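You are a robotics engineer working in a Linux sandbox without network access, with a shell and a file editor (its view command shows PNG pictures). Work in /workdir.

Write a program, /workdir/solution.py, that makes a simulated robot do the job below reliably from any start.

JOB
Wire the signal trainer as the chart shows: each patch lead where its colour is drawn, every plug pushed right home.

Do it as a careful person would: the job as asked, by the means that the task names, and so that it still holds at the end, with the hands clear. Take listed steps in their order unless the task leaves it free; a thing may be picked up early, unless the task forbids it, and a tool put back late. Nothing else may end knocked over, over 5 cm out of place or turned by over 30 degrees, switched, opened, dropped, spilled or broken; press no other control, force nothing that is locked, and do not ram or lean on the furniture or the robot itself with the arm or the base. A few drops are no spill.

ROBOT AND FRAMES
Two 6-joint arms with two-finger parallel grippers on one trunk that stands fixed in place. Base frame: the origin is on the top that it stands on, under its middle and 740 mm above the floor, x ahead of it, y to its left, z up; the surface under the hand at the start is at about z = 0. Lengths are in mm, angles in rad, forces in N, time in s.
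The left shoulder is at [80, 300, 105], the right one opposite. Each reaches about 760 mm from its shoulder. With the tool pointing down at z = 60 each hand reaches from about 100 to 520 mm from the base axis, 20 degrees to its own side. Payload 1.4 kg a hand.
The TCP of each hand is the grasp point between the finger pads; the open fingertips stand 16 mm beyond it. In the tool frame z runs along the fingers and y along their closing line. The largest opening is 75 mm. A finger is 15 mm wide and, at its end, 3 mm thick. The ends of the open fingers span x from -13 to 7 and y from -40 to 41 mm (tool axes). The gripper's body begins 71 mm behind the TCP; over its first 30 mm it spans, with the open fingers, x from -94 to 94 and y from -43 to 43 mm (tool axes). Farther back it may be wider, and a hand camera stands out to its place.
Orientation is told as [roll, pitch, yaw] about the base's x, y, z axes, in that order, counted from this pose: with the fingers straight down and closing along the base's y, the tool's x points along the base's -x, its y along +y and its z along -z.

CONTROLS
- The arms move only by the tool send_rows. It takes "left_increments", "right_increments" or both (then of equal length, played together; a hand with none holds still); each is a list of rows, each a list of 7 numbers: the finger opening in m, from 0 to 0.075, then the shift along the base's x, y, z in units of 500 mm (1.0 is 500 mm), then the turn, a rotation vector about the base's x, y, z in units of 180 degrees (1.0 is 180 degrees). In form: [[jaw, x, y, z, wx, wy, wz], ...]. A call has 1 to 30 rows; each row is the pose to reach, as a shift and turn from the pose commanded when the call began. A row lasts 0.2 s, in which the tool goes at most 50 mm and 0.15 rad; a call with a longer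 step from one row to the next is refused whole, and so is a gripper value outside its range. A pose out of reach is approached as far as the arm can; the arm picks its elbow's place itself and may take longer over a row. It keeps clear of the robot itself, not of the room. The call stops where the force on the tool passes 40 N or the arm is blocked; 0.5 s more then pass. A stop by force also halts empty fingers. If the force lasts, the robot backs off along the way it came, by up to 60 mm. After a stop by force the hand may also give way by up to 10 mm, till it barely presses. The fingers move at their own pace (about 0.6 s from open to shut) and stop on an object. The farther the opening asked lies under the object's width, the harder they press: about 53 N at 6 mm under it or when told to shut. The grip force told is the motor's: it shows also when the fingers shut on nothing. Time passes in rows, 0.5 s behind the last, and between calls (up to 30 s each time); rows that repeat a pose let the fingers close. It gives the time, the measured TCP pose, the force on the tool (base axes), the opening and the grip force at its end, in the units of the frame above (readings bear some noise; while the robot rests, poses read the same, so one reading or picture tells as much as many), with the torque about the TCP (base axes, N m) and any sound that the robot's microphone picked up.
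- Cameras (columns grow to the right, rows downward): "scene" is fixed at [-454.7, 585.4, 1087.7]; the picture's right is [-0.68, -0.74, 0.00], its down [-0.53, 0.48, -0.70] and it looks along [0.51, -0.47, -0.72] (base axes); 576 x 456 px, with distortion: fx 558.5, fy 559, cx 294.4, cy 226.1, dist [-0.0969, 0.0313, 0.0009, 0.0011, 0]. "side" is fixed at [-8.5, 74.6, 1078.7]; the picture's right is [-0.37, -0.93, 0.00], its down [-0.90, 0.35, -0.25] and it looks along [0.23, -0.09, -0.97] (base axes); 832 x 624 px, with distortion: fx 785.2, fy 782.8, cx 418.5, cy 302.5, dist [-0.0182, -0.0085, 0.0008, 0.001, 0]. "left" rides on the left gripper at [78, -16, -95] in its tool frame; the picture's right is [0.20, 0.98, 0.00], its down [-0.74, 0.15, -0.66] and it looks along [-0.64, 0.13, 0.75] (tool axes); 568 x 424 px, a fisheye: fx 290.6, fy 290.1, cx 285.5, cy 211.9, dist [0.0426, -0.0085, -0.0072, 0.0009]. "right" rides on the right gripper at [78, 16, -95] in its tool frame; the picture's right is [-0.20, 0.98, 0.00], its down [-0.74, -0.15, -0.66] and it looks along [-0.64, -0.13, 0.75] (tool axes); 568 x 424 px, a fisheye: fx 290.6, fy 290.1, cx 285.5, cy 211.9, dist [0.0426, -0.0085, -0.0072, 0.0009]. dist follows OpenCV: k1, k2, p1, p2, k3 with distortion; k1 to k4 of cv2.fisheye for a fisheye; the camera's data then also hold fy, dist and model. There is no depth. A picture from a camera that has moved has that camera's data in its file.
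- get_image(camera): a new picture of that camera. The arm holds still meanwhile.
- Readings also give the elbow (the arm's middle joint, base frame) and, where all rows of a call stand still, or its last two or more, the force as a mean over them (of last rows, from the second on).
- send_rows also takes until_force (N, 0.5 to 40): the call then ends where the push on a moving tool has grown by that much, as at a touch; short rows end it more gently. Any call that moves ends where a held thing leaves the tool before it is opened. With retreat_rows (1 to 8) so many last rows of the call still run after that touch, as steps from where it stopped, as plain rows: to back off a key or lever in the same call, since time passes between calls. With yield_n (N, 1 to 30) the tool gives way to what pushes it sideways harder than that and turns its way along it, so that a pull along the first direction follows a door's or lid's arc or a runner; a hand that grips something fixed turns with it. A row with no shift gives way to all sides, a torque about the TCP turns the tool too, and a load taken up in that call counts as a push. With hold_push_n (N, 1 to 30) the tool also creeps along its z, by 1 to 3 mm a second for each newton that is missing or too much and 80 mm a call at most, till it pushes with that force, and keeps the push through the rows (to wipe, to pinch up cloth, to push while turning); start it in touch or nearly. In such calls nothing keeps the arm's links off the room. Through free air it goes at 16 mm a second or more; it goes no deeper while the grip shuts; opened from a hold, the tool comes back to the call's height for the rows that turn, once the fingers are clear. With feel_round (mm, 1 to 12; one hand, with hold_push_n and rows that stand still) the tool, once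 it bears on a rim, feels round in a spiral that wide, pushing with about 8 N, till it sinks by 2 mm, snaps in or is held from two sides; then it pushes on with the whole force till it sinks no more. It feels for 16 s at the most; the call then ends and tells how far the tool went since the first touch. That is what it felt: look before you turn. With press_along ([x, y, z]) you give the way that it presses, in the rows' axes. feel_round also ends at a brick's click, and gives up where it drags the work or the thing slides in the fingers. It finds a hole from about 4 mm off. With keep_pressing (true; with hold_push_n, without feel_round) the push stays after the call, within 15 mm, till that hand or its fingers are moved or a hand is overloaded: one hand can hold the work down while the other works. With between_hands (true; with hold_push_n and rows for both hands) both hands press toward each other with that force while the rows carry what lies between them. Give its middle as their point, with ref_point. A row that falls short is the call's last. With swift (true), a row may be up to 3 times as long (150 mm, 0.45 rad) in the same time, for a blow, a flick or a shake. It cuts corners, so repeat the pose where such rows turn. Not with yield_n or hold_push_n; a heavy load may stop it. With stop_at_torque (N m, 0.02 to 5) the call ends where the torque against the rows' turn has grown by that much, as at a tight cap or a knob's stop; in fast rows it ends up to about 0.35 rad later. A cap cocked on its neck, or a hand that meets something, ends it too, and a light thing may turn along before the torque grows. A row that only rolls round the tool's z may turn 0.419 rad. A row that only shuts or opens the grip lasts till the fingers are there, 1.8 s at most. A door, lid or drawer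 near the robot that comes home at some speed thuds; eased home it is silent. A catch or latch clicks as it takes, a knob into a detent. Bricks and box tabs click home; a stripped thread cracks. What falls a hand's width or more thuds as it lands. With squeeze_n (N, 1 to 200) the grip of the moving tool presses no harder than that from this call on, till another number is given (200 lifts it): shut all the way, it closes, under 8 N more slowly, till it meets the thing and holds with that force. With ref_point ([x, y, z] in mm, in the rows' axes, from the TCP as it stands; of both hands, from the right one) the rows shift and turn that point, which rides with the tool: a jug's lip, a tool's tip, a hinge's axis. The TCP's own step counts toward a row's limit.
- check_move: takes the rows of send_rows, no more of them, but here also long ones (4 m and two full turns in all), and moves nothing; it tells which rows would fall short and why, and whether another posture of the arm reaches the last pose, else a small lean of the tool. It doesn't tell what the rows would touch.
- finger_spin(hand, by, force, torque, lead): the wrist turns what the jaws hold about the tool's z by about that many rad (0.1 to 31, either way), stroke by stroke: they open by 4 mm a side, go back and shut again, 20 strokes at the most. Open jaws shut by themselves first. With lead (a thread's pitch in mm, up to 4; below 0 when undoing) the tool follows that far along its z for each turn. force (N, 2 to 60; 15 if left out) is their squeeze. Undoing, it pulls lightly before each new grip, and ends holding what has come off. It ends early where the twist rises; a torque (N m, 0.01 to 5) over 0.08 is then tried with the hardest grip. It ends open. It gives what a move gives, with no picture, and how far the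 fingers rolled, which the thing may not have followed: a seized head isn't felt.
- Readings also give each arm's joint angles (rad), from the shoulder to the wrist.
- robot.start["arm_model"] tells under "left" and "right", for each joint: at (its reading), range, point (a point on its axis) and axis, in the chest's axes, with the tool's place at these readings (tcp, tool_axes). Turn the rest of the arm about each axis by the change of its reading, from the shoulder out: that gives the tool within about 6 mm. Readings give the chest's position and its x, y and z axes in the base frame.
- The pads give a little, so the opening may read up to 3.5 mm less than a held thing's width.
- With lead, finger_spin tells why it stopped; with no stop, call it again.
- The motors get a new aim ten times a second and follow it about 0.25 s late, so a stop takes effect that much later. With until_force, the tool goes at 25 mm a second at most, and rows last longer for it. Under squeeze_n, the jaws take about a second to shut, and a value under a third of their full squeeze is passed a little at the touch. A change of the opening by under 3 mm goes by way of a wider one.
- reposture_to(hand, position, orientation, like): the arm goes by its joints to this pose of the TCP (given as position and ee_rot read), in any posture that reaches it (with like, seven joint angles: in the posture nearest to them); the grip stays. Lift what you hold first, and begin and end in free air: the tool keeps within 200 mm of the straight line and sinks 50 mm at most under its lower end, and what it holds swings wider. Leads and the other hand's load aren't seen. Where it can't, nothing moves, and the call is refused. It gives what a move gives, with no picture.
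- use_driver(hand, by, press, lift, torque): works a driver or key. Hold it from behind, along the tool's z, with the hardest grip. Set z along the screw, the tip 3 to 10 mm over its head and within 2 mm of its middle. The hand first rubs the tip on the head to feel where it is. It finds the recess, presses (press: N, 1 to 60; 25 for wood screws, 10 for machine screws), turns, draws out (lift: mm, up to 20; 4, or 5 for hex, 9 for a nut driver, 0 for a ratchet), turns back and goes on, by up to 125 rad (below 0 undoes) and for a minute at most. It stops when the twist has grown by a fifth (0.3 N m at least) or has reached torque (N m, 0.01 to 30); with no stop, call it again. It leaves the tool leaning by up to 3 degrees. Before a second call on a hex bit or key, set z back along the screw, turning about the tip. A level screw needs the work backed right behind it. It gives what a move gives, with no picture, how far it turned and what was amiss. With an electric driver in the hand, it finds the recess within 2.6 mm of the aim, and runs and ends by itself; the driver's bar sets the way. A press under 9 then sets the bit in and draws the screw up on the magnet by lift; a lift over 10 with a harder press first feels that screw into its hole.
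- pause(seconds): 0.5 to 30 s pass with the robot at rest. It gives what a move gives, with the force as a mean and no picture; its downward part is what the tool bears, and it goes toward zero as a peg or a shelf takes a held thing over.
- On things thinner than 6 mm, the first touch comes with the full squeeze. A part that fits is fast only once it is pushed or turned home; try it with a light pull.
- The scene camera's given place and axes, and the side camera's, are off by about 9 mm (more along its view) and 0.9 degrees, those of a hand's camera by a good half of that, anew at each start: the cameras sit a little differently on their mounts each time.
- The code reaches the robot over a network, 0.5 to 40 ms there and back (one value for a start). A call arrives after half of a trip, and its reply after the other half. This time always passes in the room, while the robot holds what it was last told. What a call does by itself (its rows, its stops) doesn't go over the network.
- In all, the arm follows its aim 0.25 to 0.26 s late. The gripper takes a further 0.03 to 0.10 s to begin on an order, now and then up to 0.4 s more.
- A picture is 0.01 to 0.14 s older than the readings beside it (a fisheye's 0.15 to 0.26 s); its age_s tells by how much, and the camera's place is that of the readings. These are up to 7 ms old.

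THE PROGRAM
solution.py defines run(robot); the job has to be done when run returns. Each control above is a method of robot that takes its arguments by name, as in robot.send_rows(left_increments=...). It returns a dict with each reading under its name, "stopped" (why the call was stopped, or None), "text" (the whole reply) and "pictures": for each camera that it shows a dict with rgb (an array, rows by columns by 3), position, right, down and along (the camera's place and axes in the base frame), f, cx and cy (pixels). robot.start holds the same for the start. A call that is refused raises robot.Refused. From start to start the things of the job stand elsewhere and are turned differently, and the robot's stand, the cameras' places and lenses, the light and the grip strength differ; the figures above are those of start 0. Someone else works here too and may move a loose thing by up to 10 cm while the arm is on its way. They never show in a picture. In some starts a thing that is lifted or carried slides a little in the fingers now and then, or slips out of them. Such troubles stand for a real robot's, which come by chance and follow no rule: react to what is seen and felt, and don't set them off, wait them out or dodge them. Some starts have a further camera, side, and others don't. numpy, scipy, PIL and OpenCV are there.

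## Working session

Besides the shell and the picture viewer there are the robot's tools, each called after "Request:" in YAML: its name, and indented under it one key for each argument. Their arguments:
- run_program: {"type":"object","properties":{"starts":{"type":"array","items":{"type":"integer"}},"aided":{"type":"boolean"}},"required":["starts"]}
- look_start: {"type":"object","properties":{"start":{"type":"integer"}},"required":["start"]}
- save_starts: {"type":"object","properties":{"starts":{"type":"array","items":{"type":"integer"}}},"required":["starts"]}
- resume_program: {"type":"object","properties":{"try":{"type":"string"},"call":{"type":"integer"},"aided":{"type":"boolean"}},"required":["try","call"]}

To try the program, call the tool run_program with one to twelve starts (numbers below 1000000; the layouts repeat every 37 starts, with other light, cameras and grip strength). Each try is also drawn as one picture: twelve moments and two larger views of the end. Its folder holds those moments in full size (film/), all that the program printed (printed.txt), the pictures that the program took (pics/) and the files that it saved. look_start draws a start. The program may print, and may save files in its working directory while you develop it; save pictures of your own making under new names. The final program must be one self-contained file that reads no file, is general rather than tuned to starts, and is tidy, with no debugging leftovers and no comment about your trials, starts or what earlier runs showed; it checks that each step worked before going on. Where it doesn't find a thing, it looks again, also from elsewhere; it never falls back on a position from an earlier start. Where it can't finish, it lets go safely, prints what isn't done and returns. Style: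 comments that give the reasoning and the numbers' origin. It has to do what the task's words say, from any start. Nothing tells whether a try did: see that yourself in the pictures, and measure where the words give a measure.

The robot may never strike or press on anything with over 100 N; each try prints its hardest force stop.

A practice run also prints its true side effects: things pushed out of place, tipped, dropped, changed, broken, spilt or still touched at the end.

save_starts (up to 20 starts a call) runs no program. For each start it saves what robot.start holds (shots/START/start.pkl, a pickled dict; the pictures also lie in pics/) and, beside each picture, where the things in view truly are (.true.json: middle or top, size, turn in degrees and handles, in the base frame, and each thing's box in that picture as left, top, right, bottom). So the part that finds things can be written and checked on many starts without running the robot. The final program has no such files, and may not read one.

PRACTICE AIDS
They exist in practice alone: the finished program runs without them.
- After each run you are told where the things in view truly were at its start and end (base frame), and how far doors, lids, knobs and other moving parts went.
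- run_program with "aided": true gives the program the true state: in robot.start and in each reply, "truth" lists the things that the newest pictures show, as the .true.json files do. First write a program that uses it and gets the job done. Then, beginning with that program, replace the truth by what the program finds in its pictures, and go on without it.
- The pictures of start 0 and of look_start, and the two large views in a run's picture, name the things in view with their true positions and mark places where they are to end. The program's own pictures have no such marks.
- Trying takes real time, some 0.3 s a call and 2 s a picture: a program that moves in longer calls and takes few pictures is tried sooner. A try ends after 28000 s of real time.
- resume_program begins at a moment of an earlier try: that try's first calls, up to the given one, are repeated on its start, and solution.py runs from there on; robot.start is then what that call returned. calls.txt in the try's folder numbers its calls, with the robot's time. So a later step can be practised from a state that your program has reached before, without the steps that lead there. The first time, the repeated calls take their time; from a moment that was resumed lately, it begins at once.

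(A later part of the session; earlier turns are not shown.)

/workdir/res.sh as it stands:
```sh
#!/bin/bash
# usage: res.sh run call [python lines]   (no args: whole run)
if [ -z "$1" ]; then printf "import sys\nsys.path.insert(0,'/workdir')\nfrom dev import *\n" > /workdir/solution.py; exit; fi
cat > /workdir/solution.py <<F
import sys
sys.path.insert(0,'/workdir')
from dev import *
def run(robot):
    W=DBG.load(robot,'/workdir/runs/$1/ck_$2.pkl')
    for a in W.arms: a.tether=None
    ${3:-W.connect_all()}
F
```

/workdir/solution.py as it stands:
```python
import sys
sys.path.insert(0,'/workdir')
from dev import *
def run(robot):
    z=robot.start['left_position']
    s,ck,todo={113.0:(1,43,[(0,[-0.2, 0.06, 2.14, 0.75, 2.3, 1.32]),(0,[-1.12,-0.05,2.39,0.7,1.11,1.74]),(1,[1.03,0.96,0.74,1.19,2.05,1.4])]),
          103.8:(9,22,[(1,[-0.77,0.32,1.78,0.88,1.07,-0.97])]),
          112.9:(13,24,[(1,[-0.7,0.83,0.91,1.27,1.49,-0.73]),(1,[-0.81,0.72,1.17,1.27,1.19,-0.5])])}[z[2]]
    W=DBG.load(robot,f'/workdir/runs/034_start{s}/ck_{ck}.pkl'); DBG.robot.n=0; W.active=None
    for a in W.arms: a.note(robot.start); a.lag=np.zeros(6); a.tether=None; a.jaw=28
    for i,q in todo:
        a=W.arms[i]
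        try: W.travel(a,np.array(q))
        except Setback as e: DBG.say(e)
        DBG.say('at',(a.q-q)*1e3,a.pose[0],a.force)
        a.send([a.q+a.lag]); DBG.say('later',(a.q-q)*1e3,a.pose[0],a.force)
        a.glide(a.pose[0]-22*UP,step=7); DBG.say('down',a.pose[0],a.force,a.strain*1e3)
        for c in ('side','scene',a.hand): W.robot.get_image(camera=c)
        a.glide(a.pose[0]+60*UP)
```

View /workdir/v/a.png

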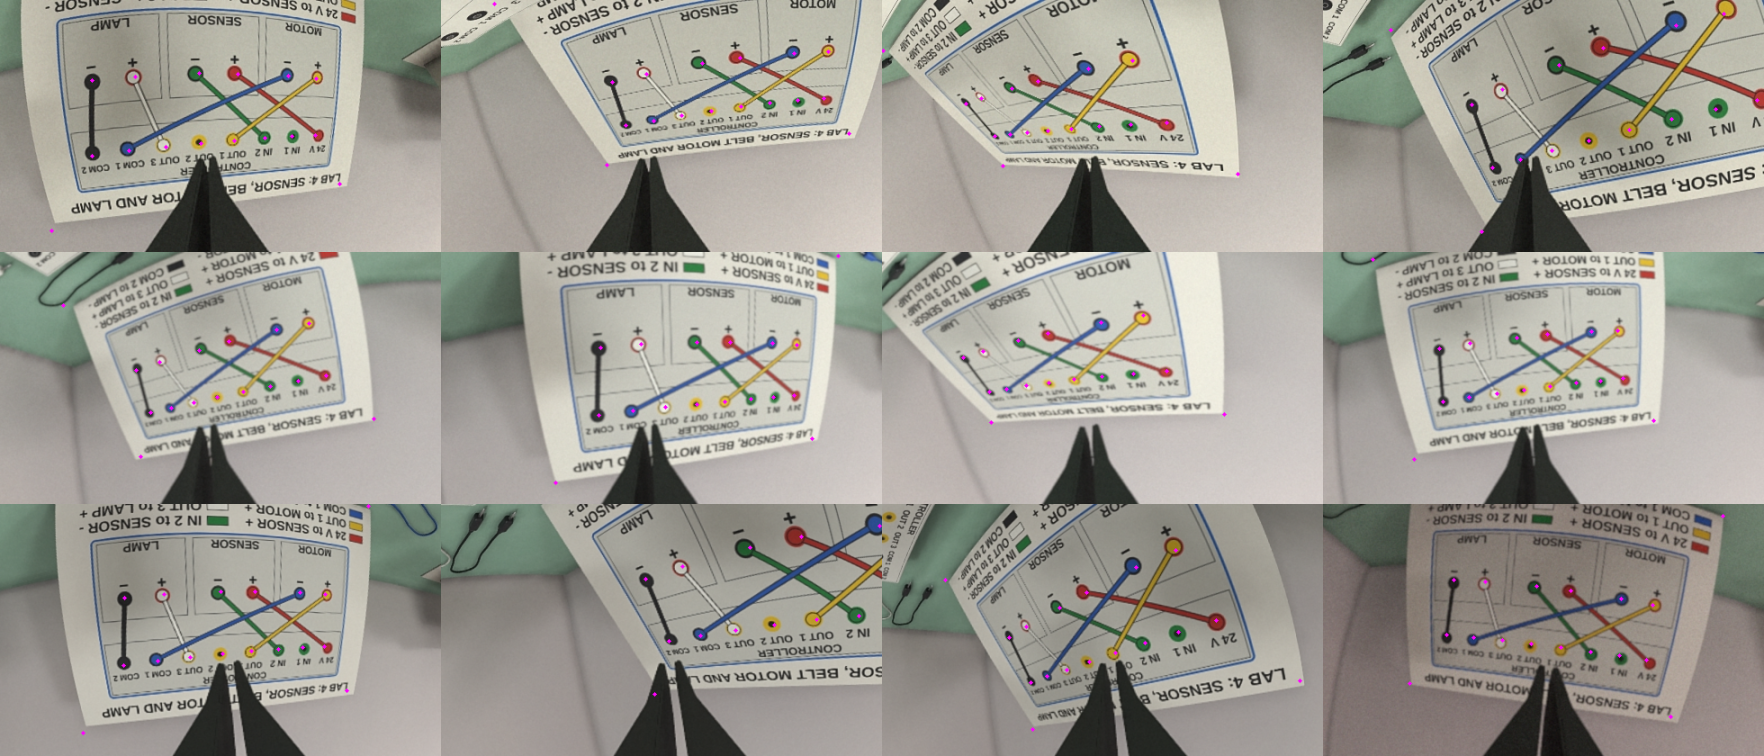

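```bash
cd /workdir && ./res.sh && wc -l src/*.py && cat src/a_geom.py src/b_arm.py
```

```text
  219 src/a_geom.py
  163 src/b_arm.py
  147 src/c_panel.py
  169 src/d_plug.py
  309 src/e_bench.py
   72 src/f_chart.py
  190 src/g_setup.py
  435 src/h_job.py
 1704 total
import collections
import copy

import cv2
import numpy as np
from scipy import ndimage
from scipy.optimize import least_squares
from scipy.spatial.transform import Rotation

UP = np.array([0., 0., 1.])
DOWN = np.diag([-1., 1., -1.])      # tool axes at roll = pitch = yaw = 0
DEG = np.pi / 180


# ---------------------------------------------------------------- geometry

def turn(axis, angle):
    """Rotation matrices about base axis 0, 1 or 2, for any array of angles."""
    angle = np.asarray(angle, float)
    i, j = (axis + 1) % 3, (axis + 2) % 3
    R = np.zeros(angle.shape + (3, 3))
    R[..., axis, axis] = 1
    R[..., i, i] = R[..., j, j] = np.cos(angle)
    R[..., j, i] = np.sin(angle)
    R[..., i, j] = -np.sin(angle)
    return R


def exp_rot(v):
    return Rotation.from_rotvec(v).as_matrix()


def log_rot(R):
    return Rotation.from_matrix(R).as_rotvec()


def inv(R):
    return np.swapaxes(R, -1, -2)


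def apply(R, v):
    return (R @ np.asarray(v, float)[..., None])[..., 0]


def vec(*parts):
    return np.stack(np.broadcast_arrays(*parts), -1).astype(float)


def norm(v):
    return np.linalg.norm(v, axis=-1)


def unit(v):
    return v / (norm(v)[..., None] + 1e-12)


def heading(angle):
    return vec(np.cos(angle), np.sin(angle), 0)


def bearing(v):
    return np.arctan2(v[..., 1], v[..., 0])


def wrap(angle):
    return (angle + np.pi) % (2 * np.pi) - np.pi


def combos(*axes):
    """Every combination of the given values, as one flat array for each axis."""
    return [a.ravel() for a in np.meshgrid(*axes, indexing='ij')]


def tool_axes(side, tilt):
    """Tool with its camera side toward the bearing `side`; tilt > 0 lifts that side."""
    return turn(2, np.asarray(side) + np.pi) @ turn(1, tilt) @ DOWN


class Kinematics:
    """Closed-form model of an arm: a yaw joint, three parallel pitch joints, two wrist joints."""
    USED = [0, 1, 3, 4, 5, 6]           # the third of the seven listed joints is fixed

    def __init__(self, start, hand):
        model, chest = start['arm_model'][hand], np.array(start['chest position'])
        at, self.range, points, axes = (np.array(model[k], float)[self.USED]
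                                        for k in ('at', 'range', 'point', 'axis'))
        self.range[0] = np.sort(self.range[0] * np.sign(axes[0, 2]))    # the left yaw reads mirrored
        # Turn the model to the posture with the upper arm upright and the tool straight down.
        chain = np.vstack([points, model['tcp']]) + chest
        change = np.array([0, 0, 1, 1, 1, 0]) * np.pi / 2 - at
        for i in range(5, -1, -1):
            chain[i + 1:] = (chain[i + 1:] - chain[i]) @ exp_rot(unit(axes[i]) * change[i]).T + chain[i]
        self.base = chain[0] * [1, 1, 0]
        wrist = vec(chain[5, 0], self.base[1], chain[4, 2])
        self.wrist = DOWN @ (wrist - chain[6])
        # Links in the arm's plane, as complex numbers (outward + i * up).
        self.links = np.diff(np.vstack([self.base, chain[1:4], wrist]) @ [1, 0, 1j])

    def plane(self, q):
        pitch = np.cumsum(q[..., :4] * [0, 1, 1, 1], -1) - np.array([0, 0, .5, 1]) * np.pi
        return np.cumsum(self.links * np.exp(-1j * pitch), -1), pitch[..., 3]

    def joints(self, q):
        """Places of shoulder, elbow, wrist pitch joint and wrist centre."""
        c = self.plane(q)[0]
        return self.base + c.real[..., None] * heading(q[..., :1]) + c.imag[..., None] * UP

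    def forward(self, q):
        R = (turn(2, q[..., 0]) @ turn(1, self.plane(q)[1]) @ turn(0, np.pi / 2 - q[..., 4])
             @ turn(2, -q[..., 5]) @ DOWN)
        return self.joints(q)[..., 3, :] - R @ self.wrist, R

    def inverse(self, p, R):
        w = p + R @ self.wrist - self.base
        yaw = bearing(w)
        M = turn(2, -yaw) @ R @ DOWN
        pitch = np.arctan2(M[..., 0, 2], M[..., 2, 2])
        shoulder, upper, fore, last = self.links
        c = np.hypot(w[..., 0], w[..., 1]) + 1j * w[..., 2] - shoulder - last * np.exp(-1j * pitch)
        bend = np.arccos(np.clip((abs(c) ** 2 - abs(upper) ** 2 - abs(fore) ** 2)
                                 / (2 * abs(upper * fore)), -1, 1))
        lean = np.angle((abs(upper) + abs(fore) * np.exp(-1j * bend)) * upper / c)
        elbow = bend + np.angle(fore / upper) + np.pi / 2
        return vec(yaw, lean, elbow, pitch + np.pi - lean - elbow,
                   np.pi / 2 + np.arcsin(np.clip(M[..., 1, 2], -1, 1)),
                   -np.arctan2(M[..., 1, 0], M[..., 1, 1]))

    def margin(self, q):
        """Distance (rad) to the nearest joint limit; a nearly stretched arm counts as one."""
        room = np.minimum(q - self.range[:, 0], self.range[:, 1] - q).min(-1)
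        return np.minimum(room, q[..., 2] - .6)

    def jacobian(self, q, point):
        """Motion (m/rad) of a point of the tool for each joint."""
        p, R = self.forward(q + 1e-4 * np.eye(7, 6))
        moved = p + R @ point
        return (moved[:6] - moved[6]).T * 10

    def gravity(self, q):
        """Rough weight torques (N m), from lumped masses (kg) along a light arm."""
        def energy(q):
            z = self.plane(q)[0].imag
            p, R = self.forward(q)
            return (z @ [.75, 1.25, .95, .4] + .7 * (p + R @ [-40, 0, -110])[..., 2]) * 9.81e-3
        e = energy(q[..., None, :] + 1e-4 * np.eye(7, 6))
        return (e[..., 6:] - e[..., :6]) / 1e-4


class View:
    """A picture with its lens and its place; the columns of R are right, down and along."""

    def __init__(self, picture, t=None, R=None):
        self.picture, self.rgb = picture, picture['rgb']
        self.t = np.array(picture['position'], float) if t is None else t
        self.R = R if R is not None else Rotation.from_matrix(
            np.array([picture[k] for k in ('right', 'down', 'along')]).T).as_matrix()
        self.focal = np.array([picture['f'], picture.get('fy', picture['f'])])
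        self.centre = np.array([picture['cx'], picture['cy']])
        self.dist = np.array(picture.get('dist', np.zeros(5)), float)
        self.fisheye = picture.get('model') == 'fisheye'

    def at(self, t, R):
        view = copy.copy(self)
        view.t, view.R = t, R
        return view

    def within(self, t, R):
        """The same view, told in the frame that stands at (t, R)."""
        return self.at(R.T @ (self.t - t), R.T @ self.R)

    def lens(self, c):
        """Pixels of points in camera axes; points far outside the lens's field land off the picture."""
        x, y, z = c[..., 0], c[..., 1], c[..., 2]
        r = np.hypot(x, y) + 1e-9
        angle = np.arctan2(r, z)
        if self.fisheye:
            gain = angle * np.polyval(np.r_[self.dist[3::-1], 1], angle * angle) / r
            flat = np.where((angle < 1.25)[..., None], c[..., :2] * gain[..., None], 9)
        else:
            k1, k2, p1, p2, k3 = self.dist
            x, y = x / np.maximum(z, 1), y / np.maximum(z, 1)
            r2 = x * x + y * y
            gain = 1 + r2 * (k1 + r2 * (k2 + r2 * k3))
            flat = np.where((angle < .85)[..., None],
                            vec(x * gain + 2 * p1 * x * y + p2 * (r2 + 2 * x * x),
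                                y * gain + 2 * p2 * x * y + p1 * (r2 + 2 * y * y)), 9)
        return flat * self.focal + self.centre

    def project(self, points):
        return self.lens((points - self.t) @ self.R)

    def ray(self, uv):
        flat = (np.asarray(uv, float) - self.centre) / self.focal
        if self.fisheye:
            angle = r = norm(flat)
            for _ in range(8):
                angle = r / np.polyval(np.r_[self.dist[3::-1], 1], np.minimum(angle, 1.25) ** 2)
            c = np.concatenate([unit(flat) * np.sin(angle)[..., None], np.cos(angle)[..., None]], -1)
        else:
            flat = cv2.undistortPoints(flat.reshape(-1, 1, 2), np.eye(3), self.dist).reshape(flat.shape)
            c = unit(vec(flat[..., 0], flat[..., 1], 1))
        return c @ self.R.T

    def on_plane(self, uv, z):
        ray = self.ray(uv)
        return self.t + ray * (z - self.t[2]) / ray[..., 2:]


def sample(image, uv):
    """Bilinear values of an image at any array of pixels; 0 outside."""
    flat = uv.reshape(-1, 2).astype(np.float32)
    n = len(flat)
    flat = np.pad(flat, ((0, -n % 1024), (0, 0))).reshape(-1, 1024, 2)
    values = cv2.remap(image, flat, None, cv2.INTER_LINEAR)
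    return values.reshape((-1,) + image.shape[2:])[:n].reshape(uv.shape[:-1] + image.shape[2:])


def grid(x0, x1, y0, y1, step, z=0.):
    return vec(np.arange(x0, x1, step)[:, None], np.arange(y0, y1, step), z)


# ---------------------------------------------------------------- one arm

STIFFNESS = np.array([80., 80., 80., 10., 10., 10.])        # of the joint servos, N m/rad
PLAY = np.array([9., 15., 15., 14., 14., 12.]) * 1e-3       # friction torque over stiffness, rad
# What is calibrated, as (usual value, spread): joint zeros (rad), sag under weight (rad/N m),
# backlash of the gears (rad), the camera's shift (mm) and turn (rad) on its mount, and the
# lean of the arm's base (rad).
USUAL, SPREAD = np.array(
    [(0, .015), (0, .01), (0, .01), (0, .035), (0, .035), (0, .035)]
    + [(0, 1e-9), (.0005, .001), (.0005, .001), (.004, .004), (0, .003), (0, 1e-9)]
    + [(.0025, .002), (.0005, .001), (.0005, .001), (.0005, .001), (.001, .002), (.001, .002)]
    + [(0, 5)] * 3 + [(0, .007)] * 3 + [(0, .006)] * 2).T


class Arm:
    """Moves one arm in calibrated coordinates.

    A joint stays put until its aim is PLAY ahead of it, so every aim is given that lead in
    the direction in which the joint has to go. `lag` is the aim's present lead.
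    """

    def __init__(self, robot, hand):
        self.robot, self.hand = robot, hand
        self.kin = Kinematics(robot.start, hand)
        self.errors = USUAL.copy()
        self.lag = np.zeros(6)
        self.jaw = robot.start[hand + '_width']
        self.white = np.ones(3)
        self.held = self.tether = None  # the grip on the plug in hand, and its cable
        self.sounds = ''
        self.mount = View(robot.start['pictures'][hand]).within(*self.read_pose(robot.start))
        self.note(robot.start)

    def read_pose(self, reply):
        return (np.array(reply[self.hand + '_position'], float),
                Rotation.from_euler('xyz', reply[self.hand + '_ee_rot']).as_matrix() @ DOWN)

    def note(self, reply):
        self.reply = reply
        self.sounds += str(reply.get('heard') or '')
        self.q = self.kin.inverse(*self.read_pose(reply))
        self.width = reply[self.hand + '_width']
        self.force = np.array(reply[self.hand + '_force'])
        self.squeeze = reply[self.hand + '_finger_force']

    def bend(self, q, lag=0., errors=None):
        """True joint angles less the motors' angles."""
        errors = self.errors if errors is None else errors
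        return errors[:6] + errors[6:12] * self.kin.gravity(q) - errors[12:18] * np.clip(lag / PLAY, -1, 1)

    def place(self, q, lag=0., errors=None):
        """Where the tool truly is at the motor angles q."""
        errors = self.errors if errors is None else errors
        p, R = self.kin.forward(q + self.bend(q, lag, errors))
        lean = exp_rot(np.r_[errors[24:], 0])
        return (p - self.kin.base) @ lean.T + self.kin.base, lean @ R

    @property
    def pose(self):
        return self.place(self.q, self.lag)

    def solve(self, p, R, lag=0.):
        lean = exp_rot(np.r_[self.errors[24:], 0])
        q = self.kin.inverse((p - self.kin.base) @ lean + self.kin.base, lean.T @ R)
        return q - self.bend(q - self.errors[:6], lag)

    def camera(self, errors=None):
        """The camera's calibrated place in the tool frame."""
        errors = self.errors if errors is None else errors
        return self.mount.t + errors[18:21], exp_rot(errors[21:24]) @ self.mount.R

    def view(self, picture, q, lag):
        (p, R), (t, M) = self.place(q, lag), self.camera()
        view = View(picture, p + R @ t, R @ M)
        view.arm, view.q, view.lag, view.width = self, q, lag, self.width
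        return view

    def look(self):
        picture = self.robot.get_image(camera=self.hand)['pictures'][self.hand]
        return self.view(picture, self.q.copy(), self.lag.copy())

    def send(self, aims, hold=1, touching=False, **options):
        """Plays joint aims as rows; returns why the call was stopped, or None."""
        before, aims = self.q, np.array([self.q + self.lag, *aims, *[aims[-1]] * hold])
        p, R = self.kin.forward(aims)
        rows = np.c_[np.full(len(aims) - 1, self.jaw / 1000), (p[1:] - p[0]) / 500,
                     log_rot(R[1:] @ R[0].T) / np.pi]
        self.note(self.robot.send_rows(**{self.hand + '_increments': rows.tolist()}, **options))
        self.lag = aims[-1] - self.q
        self.strain = np.maximum(abs(self.lag) - PLAY, 0)
        if self.tether:
            self.tether = self.tether.after(self.q[None] if self.reply['stopped'] else aims)
        if self.reply['stopped']:
            self.lag = np.zeros(6)          # a stop sets the aim to where the arm is
        elif not touching:
            # A joint that has travelled trails by its whole play, whatever was believed before.
            last = aims[-1] - aims[-2 - hold]
            travelled = (abs(self.q - before) > .02) & (abs(last) > .004)
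            self.lag = np.where(travelled, PLAY * np.sign(last), np.clip(self.lag, -PLAY, PLAY))
        return self.reply['stopped']

    def play(self, aims, step=35., hold=1, **options):
        """Sends aims in rows of at most `step` mm and 0.11 rad, in as many calls as it takes."""
        for _ in range(12):
            rows, last = [], self.q + self.lag
            for aim in aims:
                p, R = self.kin.forward(np.linspace(last, aim, 9))
                n = int(8 * max(norm(np.diff(p, axis=0)).max() / step,
                                norm(log_rot(R[1:] @ inv(R[:-1]))).max() / .11)) + 1
                rows += list(np.linspace(last, aim, n + 1)[1:])
                last = aim
            if len(rows) + hold <= 30:
                return self.send(rows, hold=hold, **options)
            if self.send(rows[:25], hold=0, **options):
                return self.reply['stopped']
            aims = rows[25:]
        return 'the arm does not follow'

    def follow(self, path, **options):
        """Takes the joints through the given motor angles."""
        q, lag, aims = self.q, self.lag, []
        for goal in path:
            moves = abs(goal - q) > .0015
            q, lag = np.where(moves, goal, q), np.where(moves, PLAY * np.sign(goal - q), lag)
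            aims.append(q + lag)
        return self.play(aims, **options)

    def straight(self, p, R=None, pitch=12.):
        """Motor angles along the straight way to a pose."""
        p0, R0 = self.pose
        w = np.zeros(3) if R is None else log_rot(R @ R0.T)
        part = np.linspace(0, 1, int(max(norm(p - p0) / pitch, norm(w) / .09)) + 2)[1:, None]
        return self.solve(p0 + part * (p - p0), exp_rot(part * w) @ R0, self.lag)

    def glide(self, p, R=None, **options):
        return self.follow(self.straight(p, R), **options)

    def pushing(self, p, R, force, point):
        """The aim at which the soft joints hold a pose while the tool's `point` exerts `force`."""
        q = self.solve(p, R)
        return q + self.kin.jacobian(q, point).T @ force / STIFFNESS

    def grip(self, opening, **options):
        self.jaw = opening
        return self.send([self.q + self.lag], hold=0, touching=True, **options)

    def align(self, point, goal):
        """Turns the wrist until the shoulder alone can lower the tool's `point` onto `goal`.

        The large joints stick and slip by 2 to 4 mm at the tool, the wrist by less than 1 mm if it
        always comes slowly from the same side. Returns the joints' remaining changes.
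        """
        wrist, used = np.array([0, 0, 0, 1, 1, 0]), [1, 3, 4]
        for attempt in range(6):
            (p, R), change = self.pose, np.zeros(6)
            change[used] = np.linalg.solve(self.kin.jacobian(self.q, point)[:, used] * 1e3, goal - p - R @ point)
            if attempt == 5 or attempt and norm(change * wrist) < .003:
                return change
            lead = self.lag if attempt else np.where(wrist, PLAY, self.lag)
            aim = self.q + lead + change * wrist
            self.send([aim - back * wrist for back in (.06, .06, .04, .025, .018, .012, .008, .004, 0)], touching=True)
```

```bash
cd /workdir && cat src/c_panel.py src/d_plug.py
```

```text
# ---------------------------------------------------------------- the trainer's panel

# The trainer's frame stands on the table under the middle of the controller's row of sockets,
# x toward the chart, y to the left. Its sizes were measured with the calibrated hand cameras.
TOP = 51.
CASE = np.array([[-129., -143.5, 0.], [38.5, 143.5, TOP]])
SOCKETS = np.array([[0, 122.5 - 35 * i, TOP] for i in range(8)]
                   + [[-66.9, y, TOP] for y in (114, 76, 19, -19, -76, -114)])
LABELS = ['24 V', 'IN 1', 'IN 2', 'OUT 1', 'OUT 2', 'OUT 3', 'COM 1', 'COM 2',
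          'MOTOR +', 'MOTOR -', 'SENSOR +', 'SENSOR -', 'LAMP +', 'LAMP -']
KNOBS = np.array([[-100., 95.], [-100., 0.], [-100., -95.]])    # motor, sensor and lamp, 25 mm high
COLLARS = 'rggyyykkrkrkrk'
COLLAR_RADIUS = 7.1
# How a collar darkens the white panel, as a direction in log RGB.
COLLAR_TINTS = {'r': (.13, .7, .7), 'g': (.72, .36, .6), 'y': (.02, .2, .98), 'k': (.58, .58, .58)}


def collar_maps(plan, step):
    """For each collar colour, how much each spot of a plan view looks like such a socket."""
    plan = np.log(plan.astype(np.float32) + 12)
    n = int(13 / step) + 1
    x, y = np.mgrid[-n:n + 1, -n:n + 1] * step
    r, contrast = np.hypot(x, y), []
    for k in range(6):
        sector = np.cos(np.arctan2(y, x) - k * np.pi / 3) > .8
        inner, outer = sector & (r > 2.9) & (r < 6.7), sector & (r > 9.3) & (r < 12.5)
        contrast.append(cv2.filter2D(plan, -1, outer / outer.sum() - inner / inner.sum()))
    contrast = np.array(contrast)
    all_round = np.clip(np.sort(contrast[..., 2], 0)[:3].mean(0) / .45, 0, 1)
    tint = unit(np.median(contrast, 0))
    return {k: (all_round * np.clip(1 - norm(tint - v) / .55, 0, 1)).astype(np.float32)
            for k, v in COLLAR_TINTS.items()}


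def search_panel(view, area, step, yaws):
    """Best (score, x, y, yaw) of the socket pattern within area = (x0, x1, y0, y1)."""
    spots = grid(*area, step, TOP)
    maps = {k: cv2.dilate(m, np.ones((int(6 / step),) * 2))
            for k, m in collar_maps(sample(view.rgb, view.project(spots)), step).items()}
    best = (0., 0., 0., 0.)
    for yaw in yaws:
        shifts = np.round(SOCKETS @ turn(2, yaw).T / step).astype(int)
        total = sum(np.roll(maps[k], -s[:2], (0, 1)) for s, k in zip(shifts, COLLARS))
        i = np.unravel_index(cv2.blur(total, (3, 3)).argmax(), total.shape)
        best = max(best, (total[i], *spots[i][:2], yaw))
    return best


def resect(view, points, pixels, scale, shift=25., twist=.08, guess=None):
    """The view moved so that the points fall on the pixels; errors over `scale` px count less."""
    def moved(x):
        return view.at(view.t + x[:3] * shift, exp_rot(x[3:] * twist) @ view.R)

    def misfit(x):
        e = moved(x).project(points) - pixels
        size = norm(e)[:, None] / scale + 1e-9
        return np.r_[(e * np.sqrt(np.log1p(size * size)) / size).ravel() * 2 / scale, x]
    guess = guess or view
    return moved(least_squares(misfit, np.r_[(guess.t - view.t) / shift, log_rot(guess.R @ view.R.T) / twist]).x)


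def collar_centres(view, span):
    """Pixels of the collars whose rims are found within `span` mm of where `view` expects them."""
    out = heading(np.arange(32) * np.pi / 16)
    radii = COLLAR_RADIUS + np.arange(-span - 1, span + 1.01, .25)
    blue = sample(view.rgb[..., 2].astype(np.float32),
                  view.project(SOCKETS[:, None, None] + out[:, None] * radii[:, None]))
    slope = 4 * ndimage.gaussian_filter1d(np.log(blue + 40), 1.6, order=1, mode='nearest')[..., 4:-4]
    peak = slope.argmax(2)
    inner = np.clip(peak, 1, slope.shape[2] - 2)
    a, b, c = (np.take_along_axis(slope, (inner + j)[..., None], 2)[..., 0] for j in (-1, 0, 1))
    rim = radii[4:-4][inner] + .25 * np.clip(.5 * (a - c) / (a - 2 * b + c - 1e-9), -1, 1) - COLLAR_RADIUS
    model, found = out + UP, {}
    for i, seen in enumerate((peak == inner) & (b > .1)):
        weight = seen * 1.
        for scale in (1.5, 1, .6, .4, .3):
            x = np.linalg.lstsq(np.vstack([model * weight[:, None], UP]), np.r_[rim[i] * weight, 0], rcond=None)[0]
            weight = seen / (1 + ((rim[i] - model @ x) / scale) ** 2)
        if (seen & (abs(rim[i] - model @ x) < .4)).sum() >= 20 and abs(x[2]) < .9:
            found[i] = view.project(SOCKETS[i] + x * [1, 1, 0])
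    return found


def find_collars(view, reach):
    """Socket numbers and pixels, from a view (in the trainer's frame) up to `reach` mm off."""
    score, x, y, yaw = search_panel(view, (-100 - reach, 30 + reach, -150 - reach, 150 + reach), 1.,
                                    np.arange(-8, 8.1, 2) * DEG)
    if score < 2:
        return {}
    view = view.within(vec(x, y, 0), turn(2, yaw))
    spots = grid(-95, 30, -150, 150, 1., TOP)
    maps, found = collar_maps(sample(view.rgb, view.project(spots)), 1.), {}
    for i, k in enumerate(COLLARS):
        near = maps[k] * (norm(spots - SOCKETS[i]) < 12)
        if near.max() > .25:
            found[i] = view.project(spots[near > .9 * near.max()].mean(0))
    for scale, span in ((4., 3), (.7, 2)):
        if len(found) >= 4:
            view = resect(view, SOCKETS[list(found)], np.array(list(found.values())), scale)
            found = collar_centres(view, span)
    return {i: uv for i, uv in found.items() if norm(view.project(SOCKETS[i]) - uv) < 1.}


class Print:
    """The panel's lettering as the cameras saw it while bare: a landmark once plugs hide the collars."""
    STEP, HALF = .5, 18                 # mm per pixel; pixels from a patch's middle to its edge

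    def __init__(self, views):
        self.spots = grid(CASE[0, 0] - 15, CASE[1, 0] + 15, CASE[0, 1] - 15, CASE[1, 1] + 15, self.STEP, TOP)
        self.ink = np.ma.median(np.ma.stack([self.plan(view) for view in views]), 0).filled(0).astype(np.float32)
        flat = ((norm(self.spots[..., None, :2] - KNOBS).min(-1) > 24)
                & (box_distance(self.spots * [1, 1, .5], *CASE) < -9))
        corners = cv2.goodFeaturesToTrack(self.ink, 110, .02, 15, mask=flat.astype(np.uint8), blockSize=15)
        self.marks = corners[:, 0, ::-1].astype(int)

    def plan(self, view):
        uv = view.project(self.spots)
        shade = np.log(sample(view.rgb.min(-1).astype(np.float32), uv) + 25)
        seen = (sample(view.sight, uv) > .9).astype(np.float32)
        return np.ma.array(smooth(shade, .8) - smooth(shade * seen, 10) / (smooth(seen, 10) + 1e-6), mask=seen == 0)

    def matches(self, view, reach):
        """Points of the print, and the pixels at which they show within `reach` mm of the expected."""
        plan, points, pixels = self.plan(view).filled(0).astype(np.float32), [], []
        a, b = self.HALF, self.HALF + int(reach / self.STEP)
        for i, j in self.marks:
            window = plan[i - b:i + b + 1, j - b:j + b + 1]
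            score = cv2.matchTemplate(window, self.ink[i - a:i + a + 1, j - a:j + a + 1], cv2.TM_CCOEFF_NORMED)
            u, v = np.unravel_index(score.argmax(), score.shape)
            if score[u, v] > .75 and 0 < min(u, v) and max(u, v) < len(score) - 1:
                low, high = score[[u - 1, u], [v, v - 1]], score[[u + 1, u], [v, v + 1]]
                peak = [u, v] + .5 * (low - high) / (low + high - 2 * score[u, v] - 1e-9)
                points.append(self.spots[i, j])
                pixels.append(view.project(self.spots[i, j] + vec(*(peak - b + a) * self.STEP, 0)))
        return np.array(points), np.array(pixels)

    def register(self, view):
        """A view (in the trainer's frame) moved to where it truly was, or None if too little shows."""
        moved = view
        for reach, scale in ((12, 2.), (3, .5)):
            points, pixels = self.matches(moved, reach)
            if len(points) < 6:
                return None
            moved = resect(view, points, pixels, scale, 4., .015, moved)
        return moved if (norm(moved.project(points) - pixels) < 1).sum() >= 6 else None


# ---------------------------------------------------------------- seeing plugs

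# A plug's frame lies in the middle of its square body, x toward the pin's tip.
HALF_BODY = np.array([13., 6., 6.])
ROUNDING = 1.5
TIP = 30.
# Shares of red, green and blue under white balance, and how far from them a pixel may lie.
HUES = {'red': ((.66, .18, .16), .36), 'yellow': ((.485, .40, .115), .26),
        'blue': ((.175, .29, .535), .22), 'green': ((.215, .49, .295), .16),
        'white': ((.333, .333, .333), .055), 'black': ((.333, .333, .333), .15)}
TABLE_HUE = np.array([.30, .366, .334])


def smooth(image, sigma):
    return cv2.GaussianBlur(image, (0, 0), sigma)


def ramp(x, zero, one):
    return np.clip((x - zero) / (one - zero), 0, 1)


def colour_layers(view, colour):
    """Layers: how well a pixel fits a lead's colour, then its shade and two hue measures."""
    rgb = smooth(view.rgb.astype(np.float32), .6) / view.arm.white.astype(np.float32) + 1.5
    hue, shade = rgb / rgb.sum(-1, keepdims=True), np.log(rgb.mean(-1))
    centre, reach = HUES[colour]
    fits = ramp(norm(hue - centre), reach, .3 * reach)
    if colour in ('white', 'black'):
        # Shade is judged against the table nearby, which evens out shadows and exposure.
        table = (norm(hue - TABLE_HUE) < .022)[::4, ::4].astype(np.float32)
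        usual = (shade[::4, ::4] * table).sum() / table.sum() if table.sum() > 200 else np.percentile(shade, 85) - .5
        level = (smooth(shade[::4, ::4] * table, 5) + .02 * usual) / (smooth(table, 5) + .02)
        above = shade - cv2.resize(level, shade.shape[::-1])
        if colour == 'white':
            fits = fits * ramp(above, -.25, .2)
        else:                           # a deep shadow is as dark as the plug, but it is still green
            grey = ramp(hue[..., 1], TABLE_HUE[1], 1 / 3)
            fits = fits * ramp(above, 0, -.4) * ramp(grey - .55 * above, .6, 1.05)
    return np.dstack([fits, shade / .4, (hue[..., 1] - hue[..., 0]) / .066,
                      (hue[..., 1] - hue[..., 2]) / .1]).astype(np.float32)


class Clutter:
    """Tells for points of the floor how plainly a lead covers them in every one of some views."""

    def __init__(self, views, floor):
        colours = list(HUES)[:4] if floor else HUES     # the panel itself is white and black
        self.floor = floor
        self.maps = [(view, np.max([colour_layers(view, c)[..., 0] for c in colours], 0) * view.sight) for view in views]

    def __call__(self, points):
        points = points * [1, 1, 0] + (self.floor + 6) * UP
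        return np.min([ramp(sample(covered, view.project(points)), .3, .7) for view, covered in self.maps], 0)


def plug_axes(x):
    """x: middle (3), bearing of the pin, its dip, roll about it."""
    return turn(2, x[..., 3]) @ turn(1, x[..., 4]) @ turn(0, x[..., 5])


def plug_fit(view, layers, middle, axes, blur, shows=lambda points: 1.):
    """(support, length) of the outlines of plugs at many poses: support / length is 1 at best.

    The outline of the body and the sleeve behind it must part the lead's colour from other
    colours; the bare pin must differ from what lies beside it and beyond its tip. Only what
    `shows` past the fingers counts.
    """
    ray = unit(middle - view.t)[:, None]
    edges = inv(axes)
    across = np.cross(ray, edges)
    seen, across = norm(across), unit(across)
    corner = (np.sign(across @ axes) * (1 - np.eye(3)) * (HALF_BODY - ROUNDING)) @ edges + ROUNDING * across
    which = [0] * 5 + [1, 1, 2, 2]
    along = edges[:, which] * np.array([-10, -5, 0, 5, 10, -3.3, 3.3, -3.3, 3.3])[:, None]
    axis, side = edges[:, :1], across[:, :1]
    along = np.concatenate([along, axis * np.array([-16., -19.5, -25.])[:, None]], 1)
    rim = np.concatenate([corner[:, which], side * np.array([3.7, 2.8, 1.8])[:, None]], 1)
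    out = across[:, which + [0] * 3]
    depth = np.minimum(blur, np.r_[[9.] * 9, 3.7, 2.8, 1.8])[:, None]
    points = middle[:, None] + np.array([[along + s * (rim + d * out) for s in (1, -1)] for d in (-depth, blur)])
    inside, outside = sample(layers, view.project(points))[..., 0]
    weight = seen[:, which + [0] * 3] * np.r_[[5.] * 9, 3, 3, 3] * shows(points[0]) * np.ones_like(inside)
    support, length = ((inside - outside) * weight).sum((0, 2)), weight.sum((0, 2))

    onward = np.cross(side, ray)
    pin = axis * np.array([19., 22.5, 26., TIP - 1])[:, None]
    pin[:, 3:] -= onward * (blur - .6)
    beyond = axis * (TIP - 1) + onward * (blur + 1)
    points = np.concatenate([pin - .7 * side, pin + .7 * side, pin - (2.5 + blur) * side,
                             pin + (2.5 + blur) * side, beyond], 1)
    f = sample(layers, view.project(middle[:, None] + points))[..., 1:]
    f, beyond = f[:, :16].reshape(-1, 4, 4, 3), f[:, 16]

    def differs(a, b):
        return np.tanh(norm(a - b))
    stands_out = (np.minimum(differs(f[:, :2], f[:, 2:3]), differs(f[:, :2], f[:, 3:])).mean(1)
                  * ramp(norm(f[:, :2, :, 1:]).mean(1), 2., 1.))
    ends = np.minimum(differs(beyond, f[:, 2, 3]), differs(beyond, f[:, 3, 3]))
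    # Seen from behind, the body hides the pin's root, or all of it.
    clear = (np.array([19., 22.5, 26., TIP - 1]) - HALF_BODY[0]) * seen[:, :1] - 6 * (ray * axis).sum(-1)
    weight = np.array([6., 6., 6., 12.]) * ramp(clear, 0, 1.5) * shows(middle[:, None] + pin)
    return support + (stands_out * weight).sum(1) - ends * weight[:, 3], length + weight.sum(1)


def reversed_by(view, layers, middle, axis):
    """0 to 1: how much more plainly a cable runs on from the plug's tip than from its rear."""
    ray = unit(middle - view.t)
    side = unit(np.cross(ray, axis))
    angle = np.arange(-60, 61, 10)[:, None, None] * DEG
    along, across = (np.cos(a) * np.cross(side, ray) + np.sin(a) * side for a in (angle, angle + np.pi / 2))
    line = TIP * axis + along * np.array([4., 8, 12, 16])[:, None]
    on, left, right = (sample(layers, view.project(middle + np.array([line + d * across, -line - d * across])))[..., 0]
                       for d in (0, 4, -4))
    tip, rear = (on - np.maximum(left, right)).mean(-1).max(-1)
    return np.clip(tip - rear, 0, 1)


def optimise(score, x, spread, rounds=14, size=240):
    """Cross-entropy search; score(population, blur) is asked with ever sharper outlines."""
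    random = np.random.default_rng(0)
    shape = np.diag(spread)
    for blur in np.geomspace(2.5, .7, rounds):
        population = x + random.standard_normal((size, len(x))) @ shape
        best = population[np.argsort(-score(population, blur))[:size // 8]]
        cov = .7 * (best - x).T @ (best - x) / len(best) + .3 * shape.T @ shape
        x, shape = best.mean(0), np.linalg.cholesky(cov + 1e-12 * np.eye(len(x))).T
    return x


def resting_height(x):
    """Height of a plug's middle over the surface on which its body or its pin rests."""
    down = plug_axes(x)[..., 2, :]
    return np.maximum(abs(down) @ (HALF_BODY - ROUNDING) + ROUNDING, 2 - (TIP - 1) * down[..., 0])


def fit_plug(sights, x, floor, freedom):
    """Refines a plug's pose x in (view, layers) pairs; returns it and its worst fit in them.

    With `freedom` near 0 the plug lies flat at the height `floor`; at 1 its cable may have
    tipped it up, rolled it or lifted it off.
    """
    def fits(population, blur):
        return np.array([plug_fit(v, layers, population[:, :3], plug_axes(population), blur)
                         for v, layers in sights])

    def score(population, blur):
        support, length = np.swapaxes(fits(population, blur), 0, 1)
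        lifted = population[:, 2] - floor - resting_height(population)
        return ((support - .3 * length).sum(0) - 4 * np.log1p((lifted / 2) ** 2) - 3 * np.minimum(lifted + 2, 0) ** 2
                - 2 * ((population[:, 4:] / freedom / [.3, .45]) ** 2).sum(1))
    best = optimise(score, x, [2.5, 2.5, 1 + 2 * freedom, .2, .2 * freedom, .3 * freedom], rounds=16)
    support, length = fits(best[None], 1.5)[..., 0].T
    backward = np.mean([reversed_by(*sight, best[:3], plug_axes(best)[:, 0]) for sight in sights])
    return best, (support / length).min() - .35 * backward


def plug_candidates(view, layers, middles):
    """The few poses, at these middles and of any heading, that best fit a flat plug."""
    i, angle = combos(np.arange(len(middles)), np.arange(24) * np.pi / 12)
    poses = np.c_[middles[i], angle, np.zeros((len(i), 2))]
    fits = np.concatenate([np.divide(*plug_fit(view, layers, part[:, :3], plug_axes(part), 2.5))
                           for part in np.array_split(poses, len(poses) // 4000 + 1)])
    chosen = []
    while len(chosen) < 8 and fits.max() > .25:
        chosen.append(poses[fits.argmax()])
        fits[(norm(poses[:, :3] - chosen[-1][:3]) < 14) & (np.cos(angle - chosen[-1][3]) > 0)] = 0
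    return chosen
```

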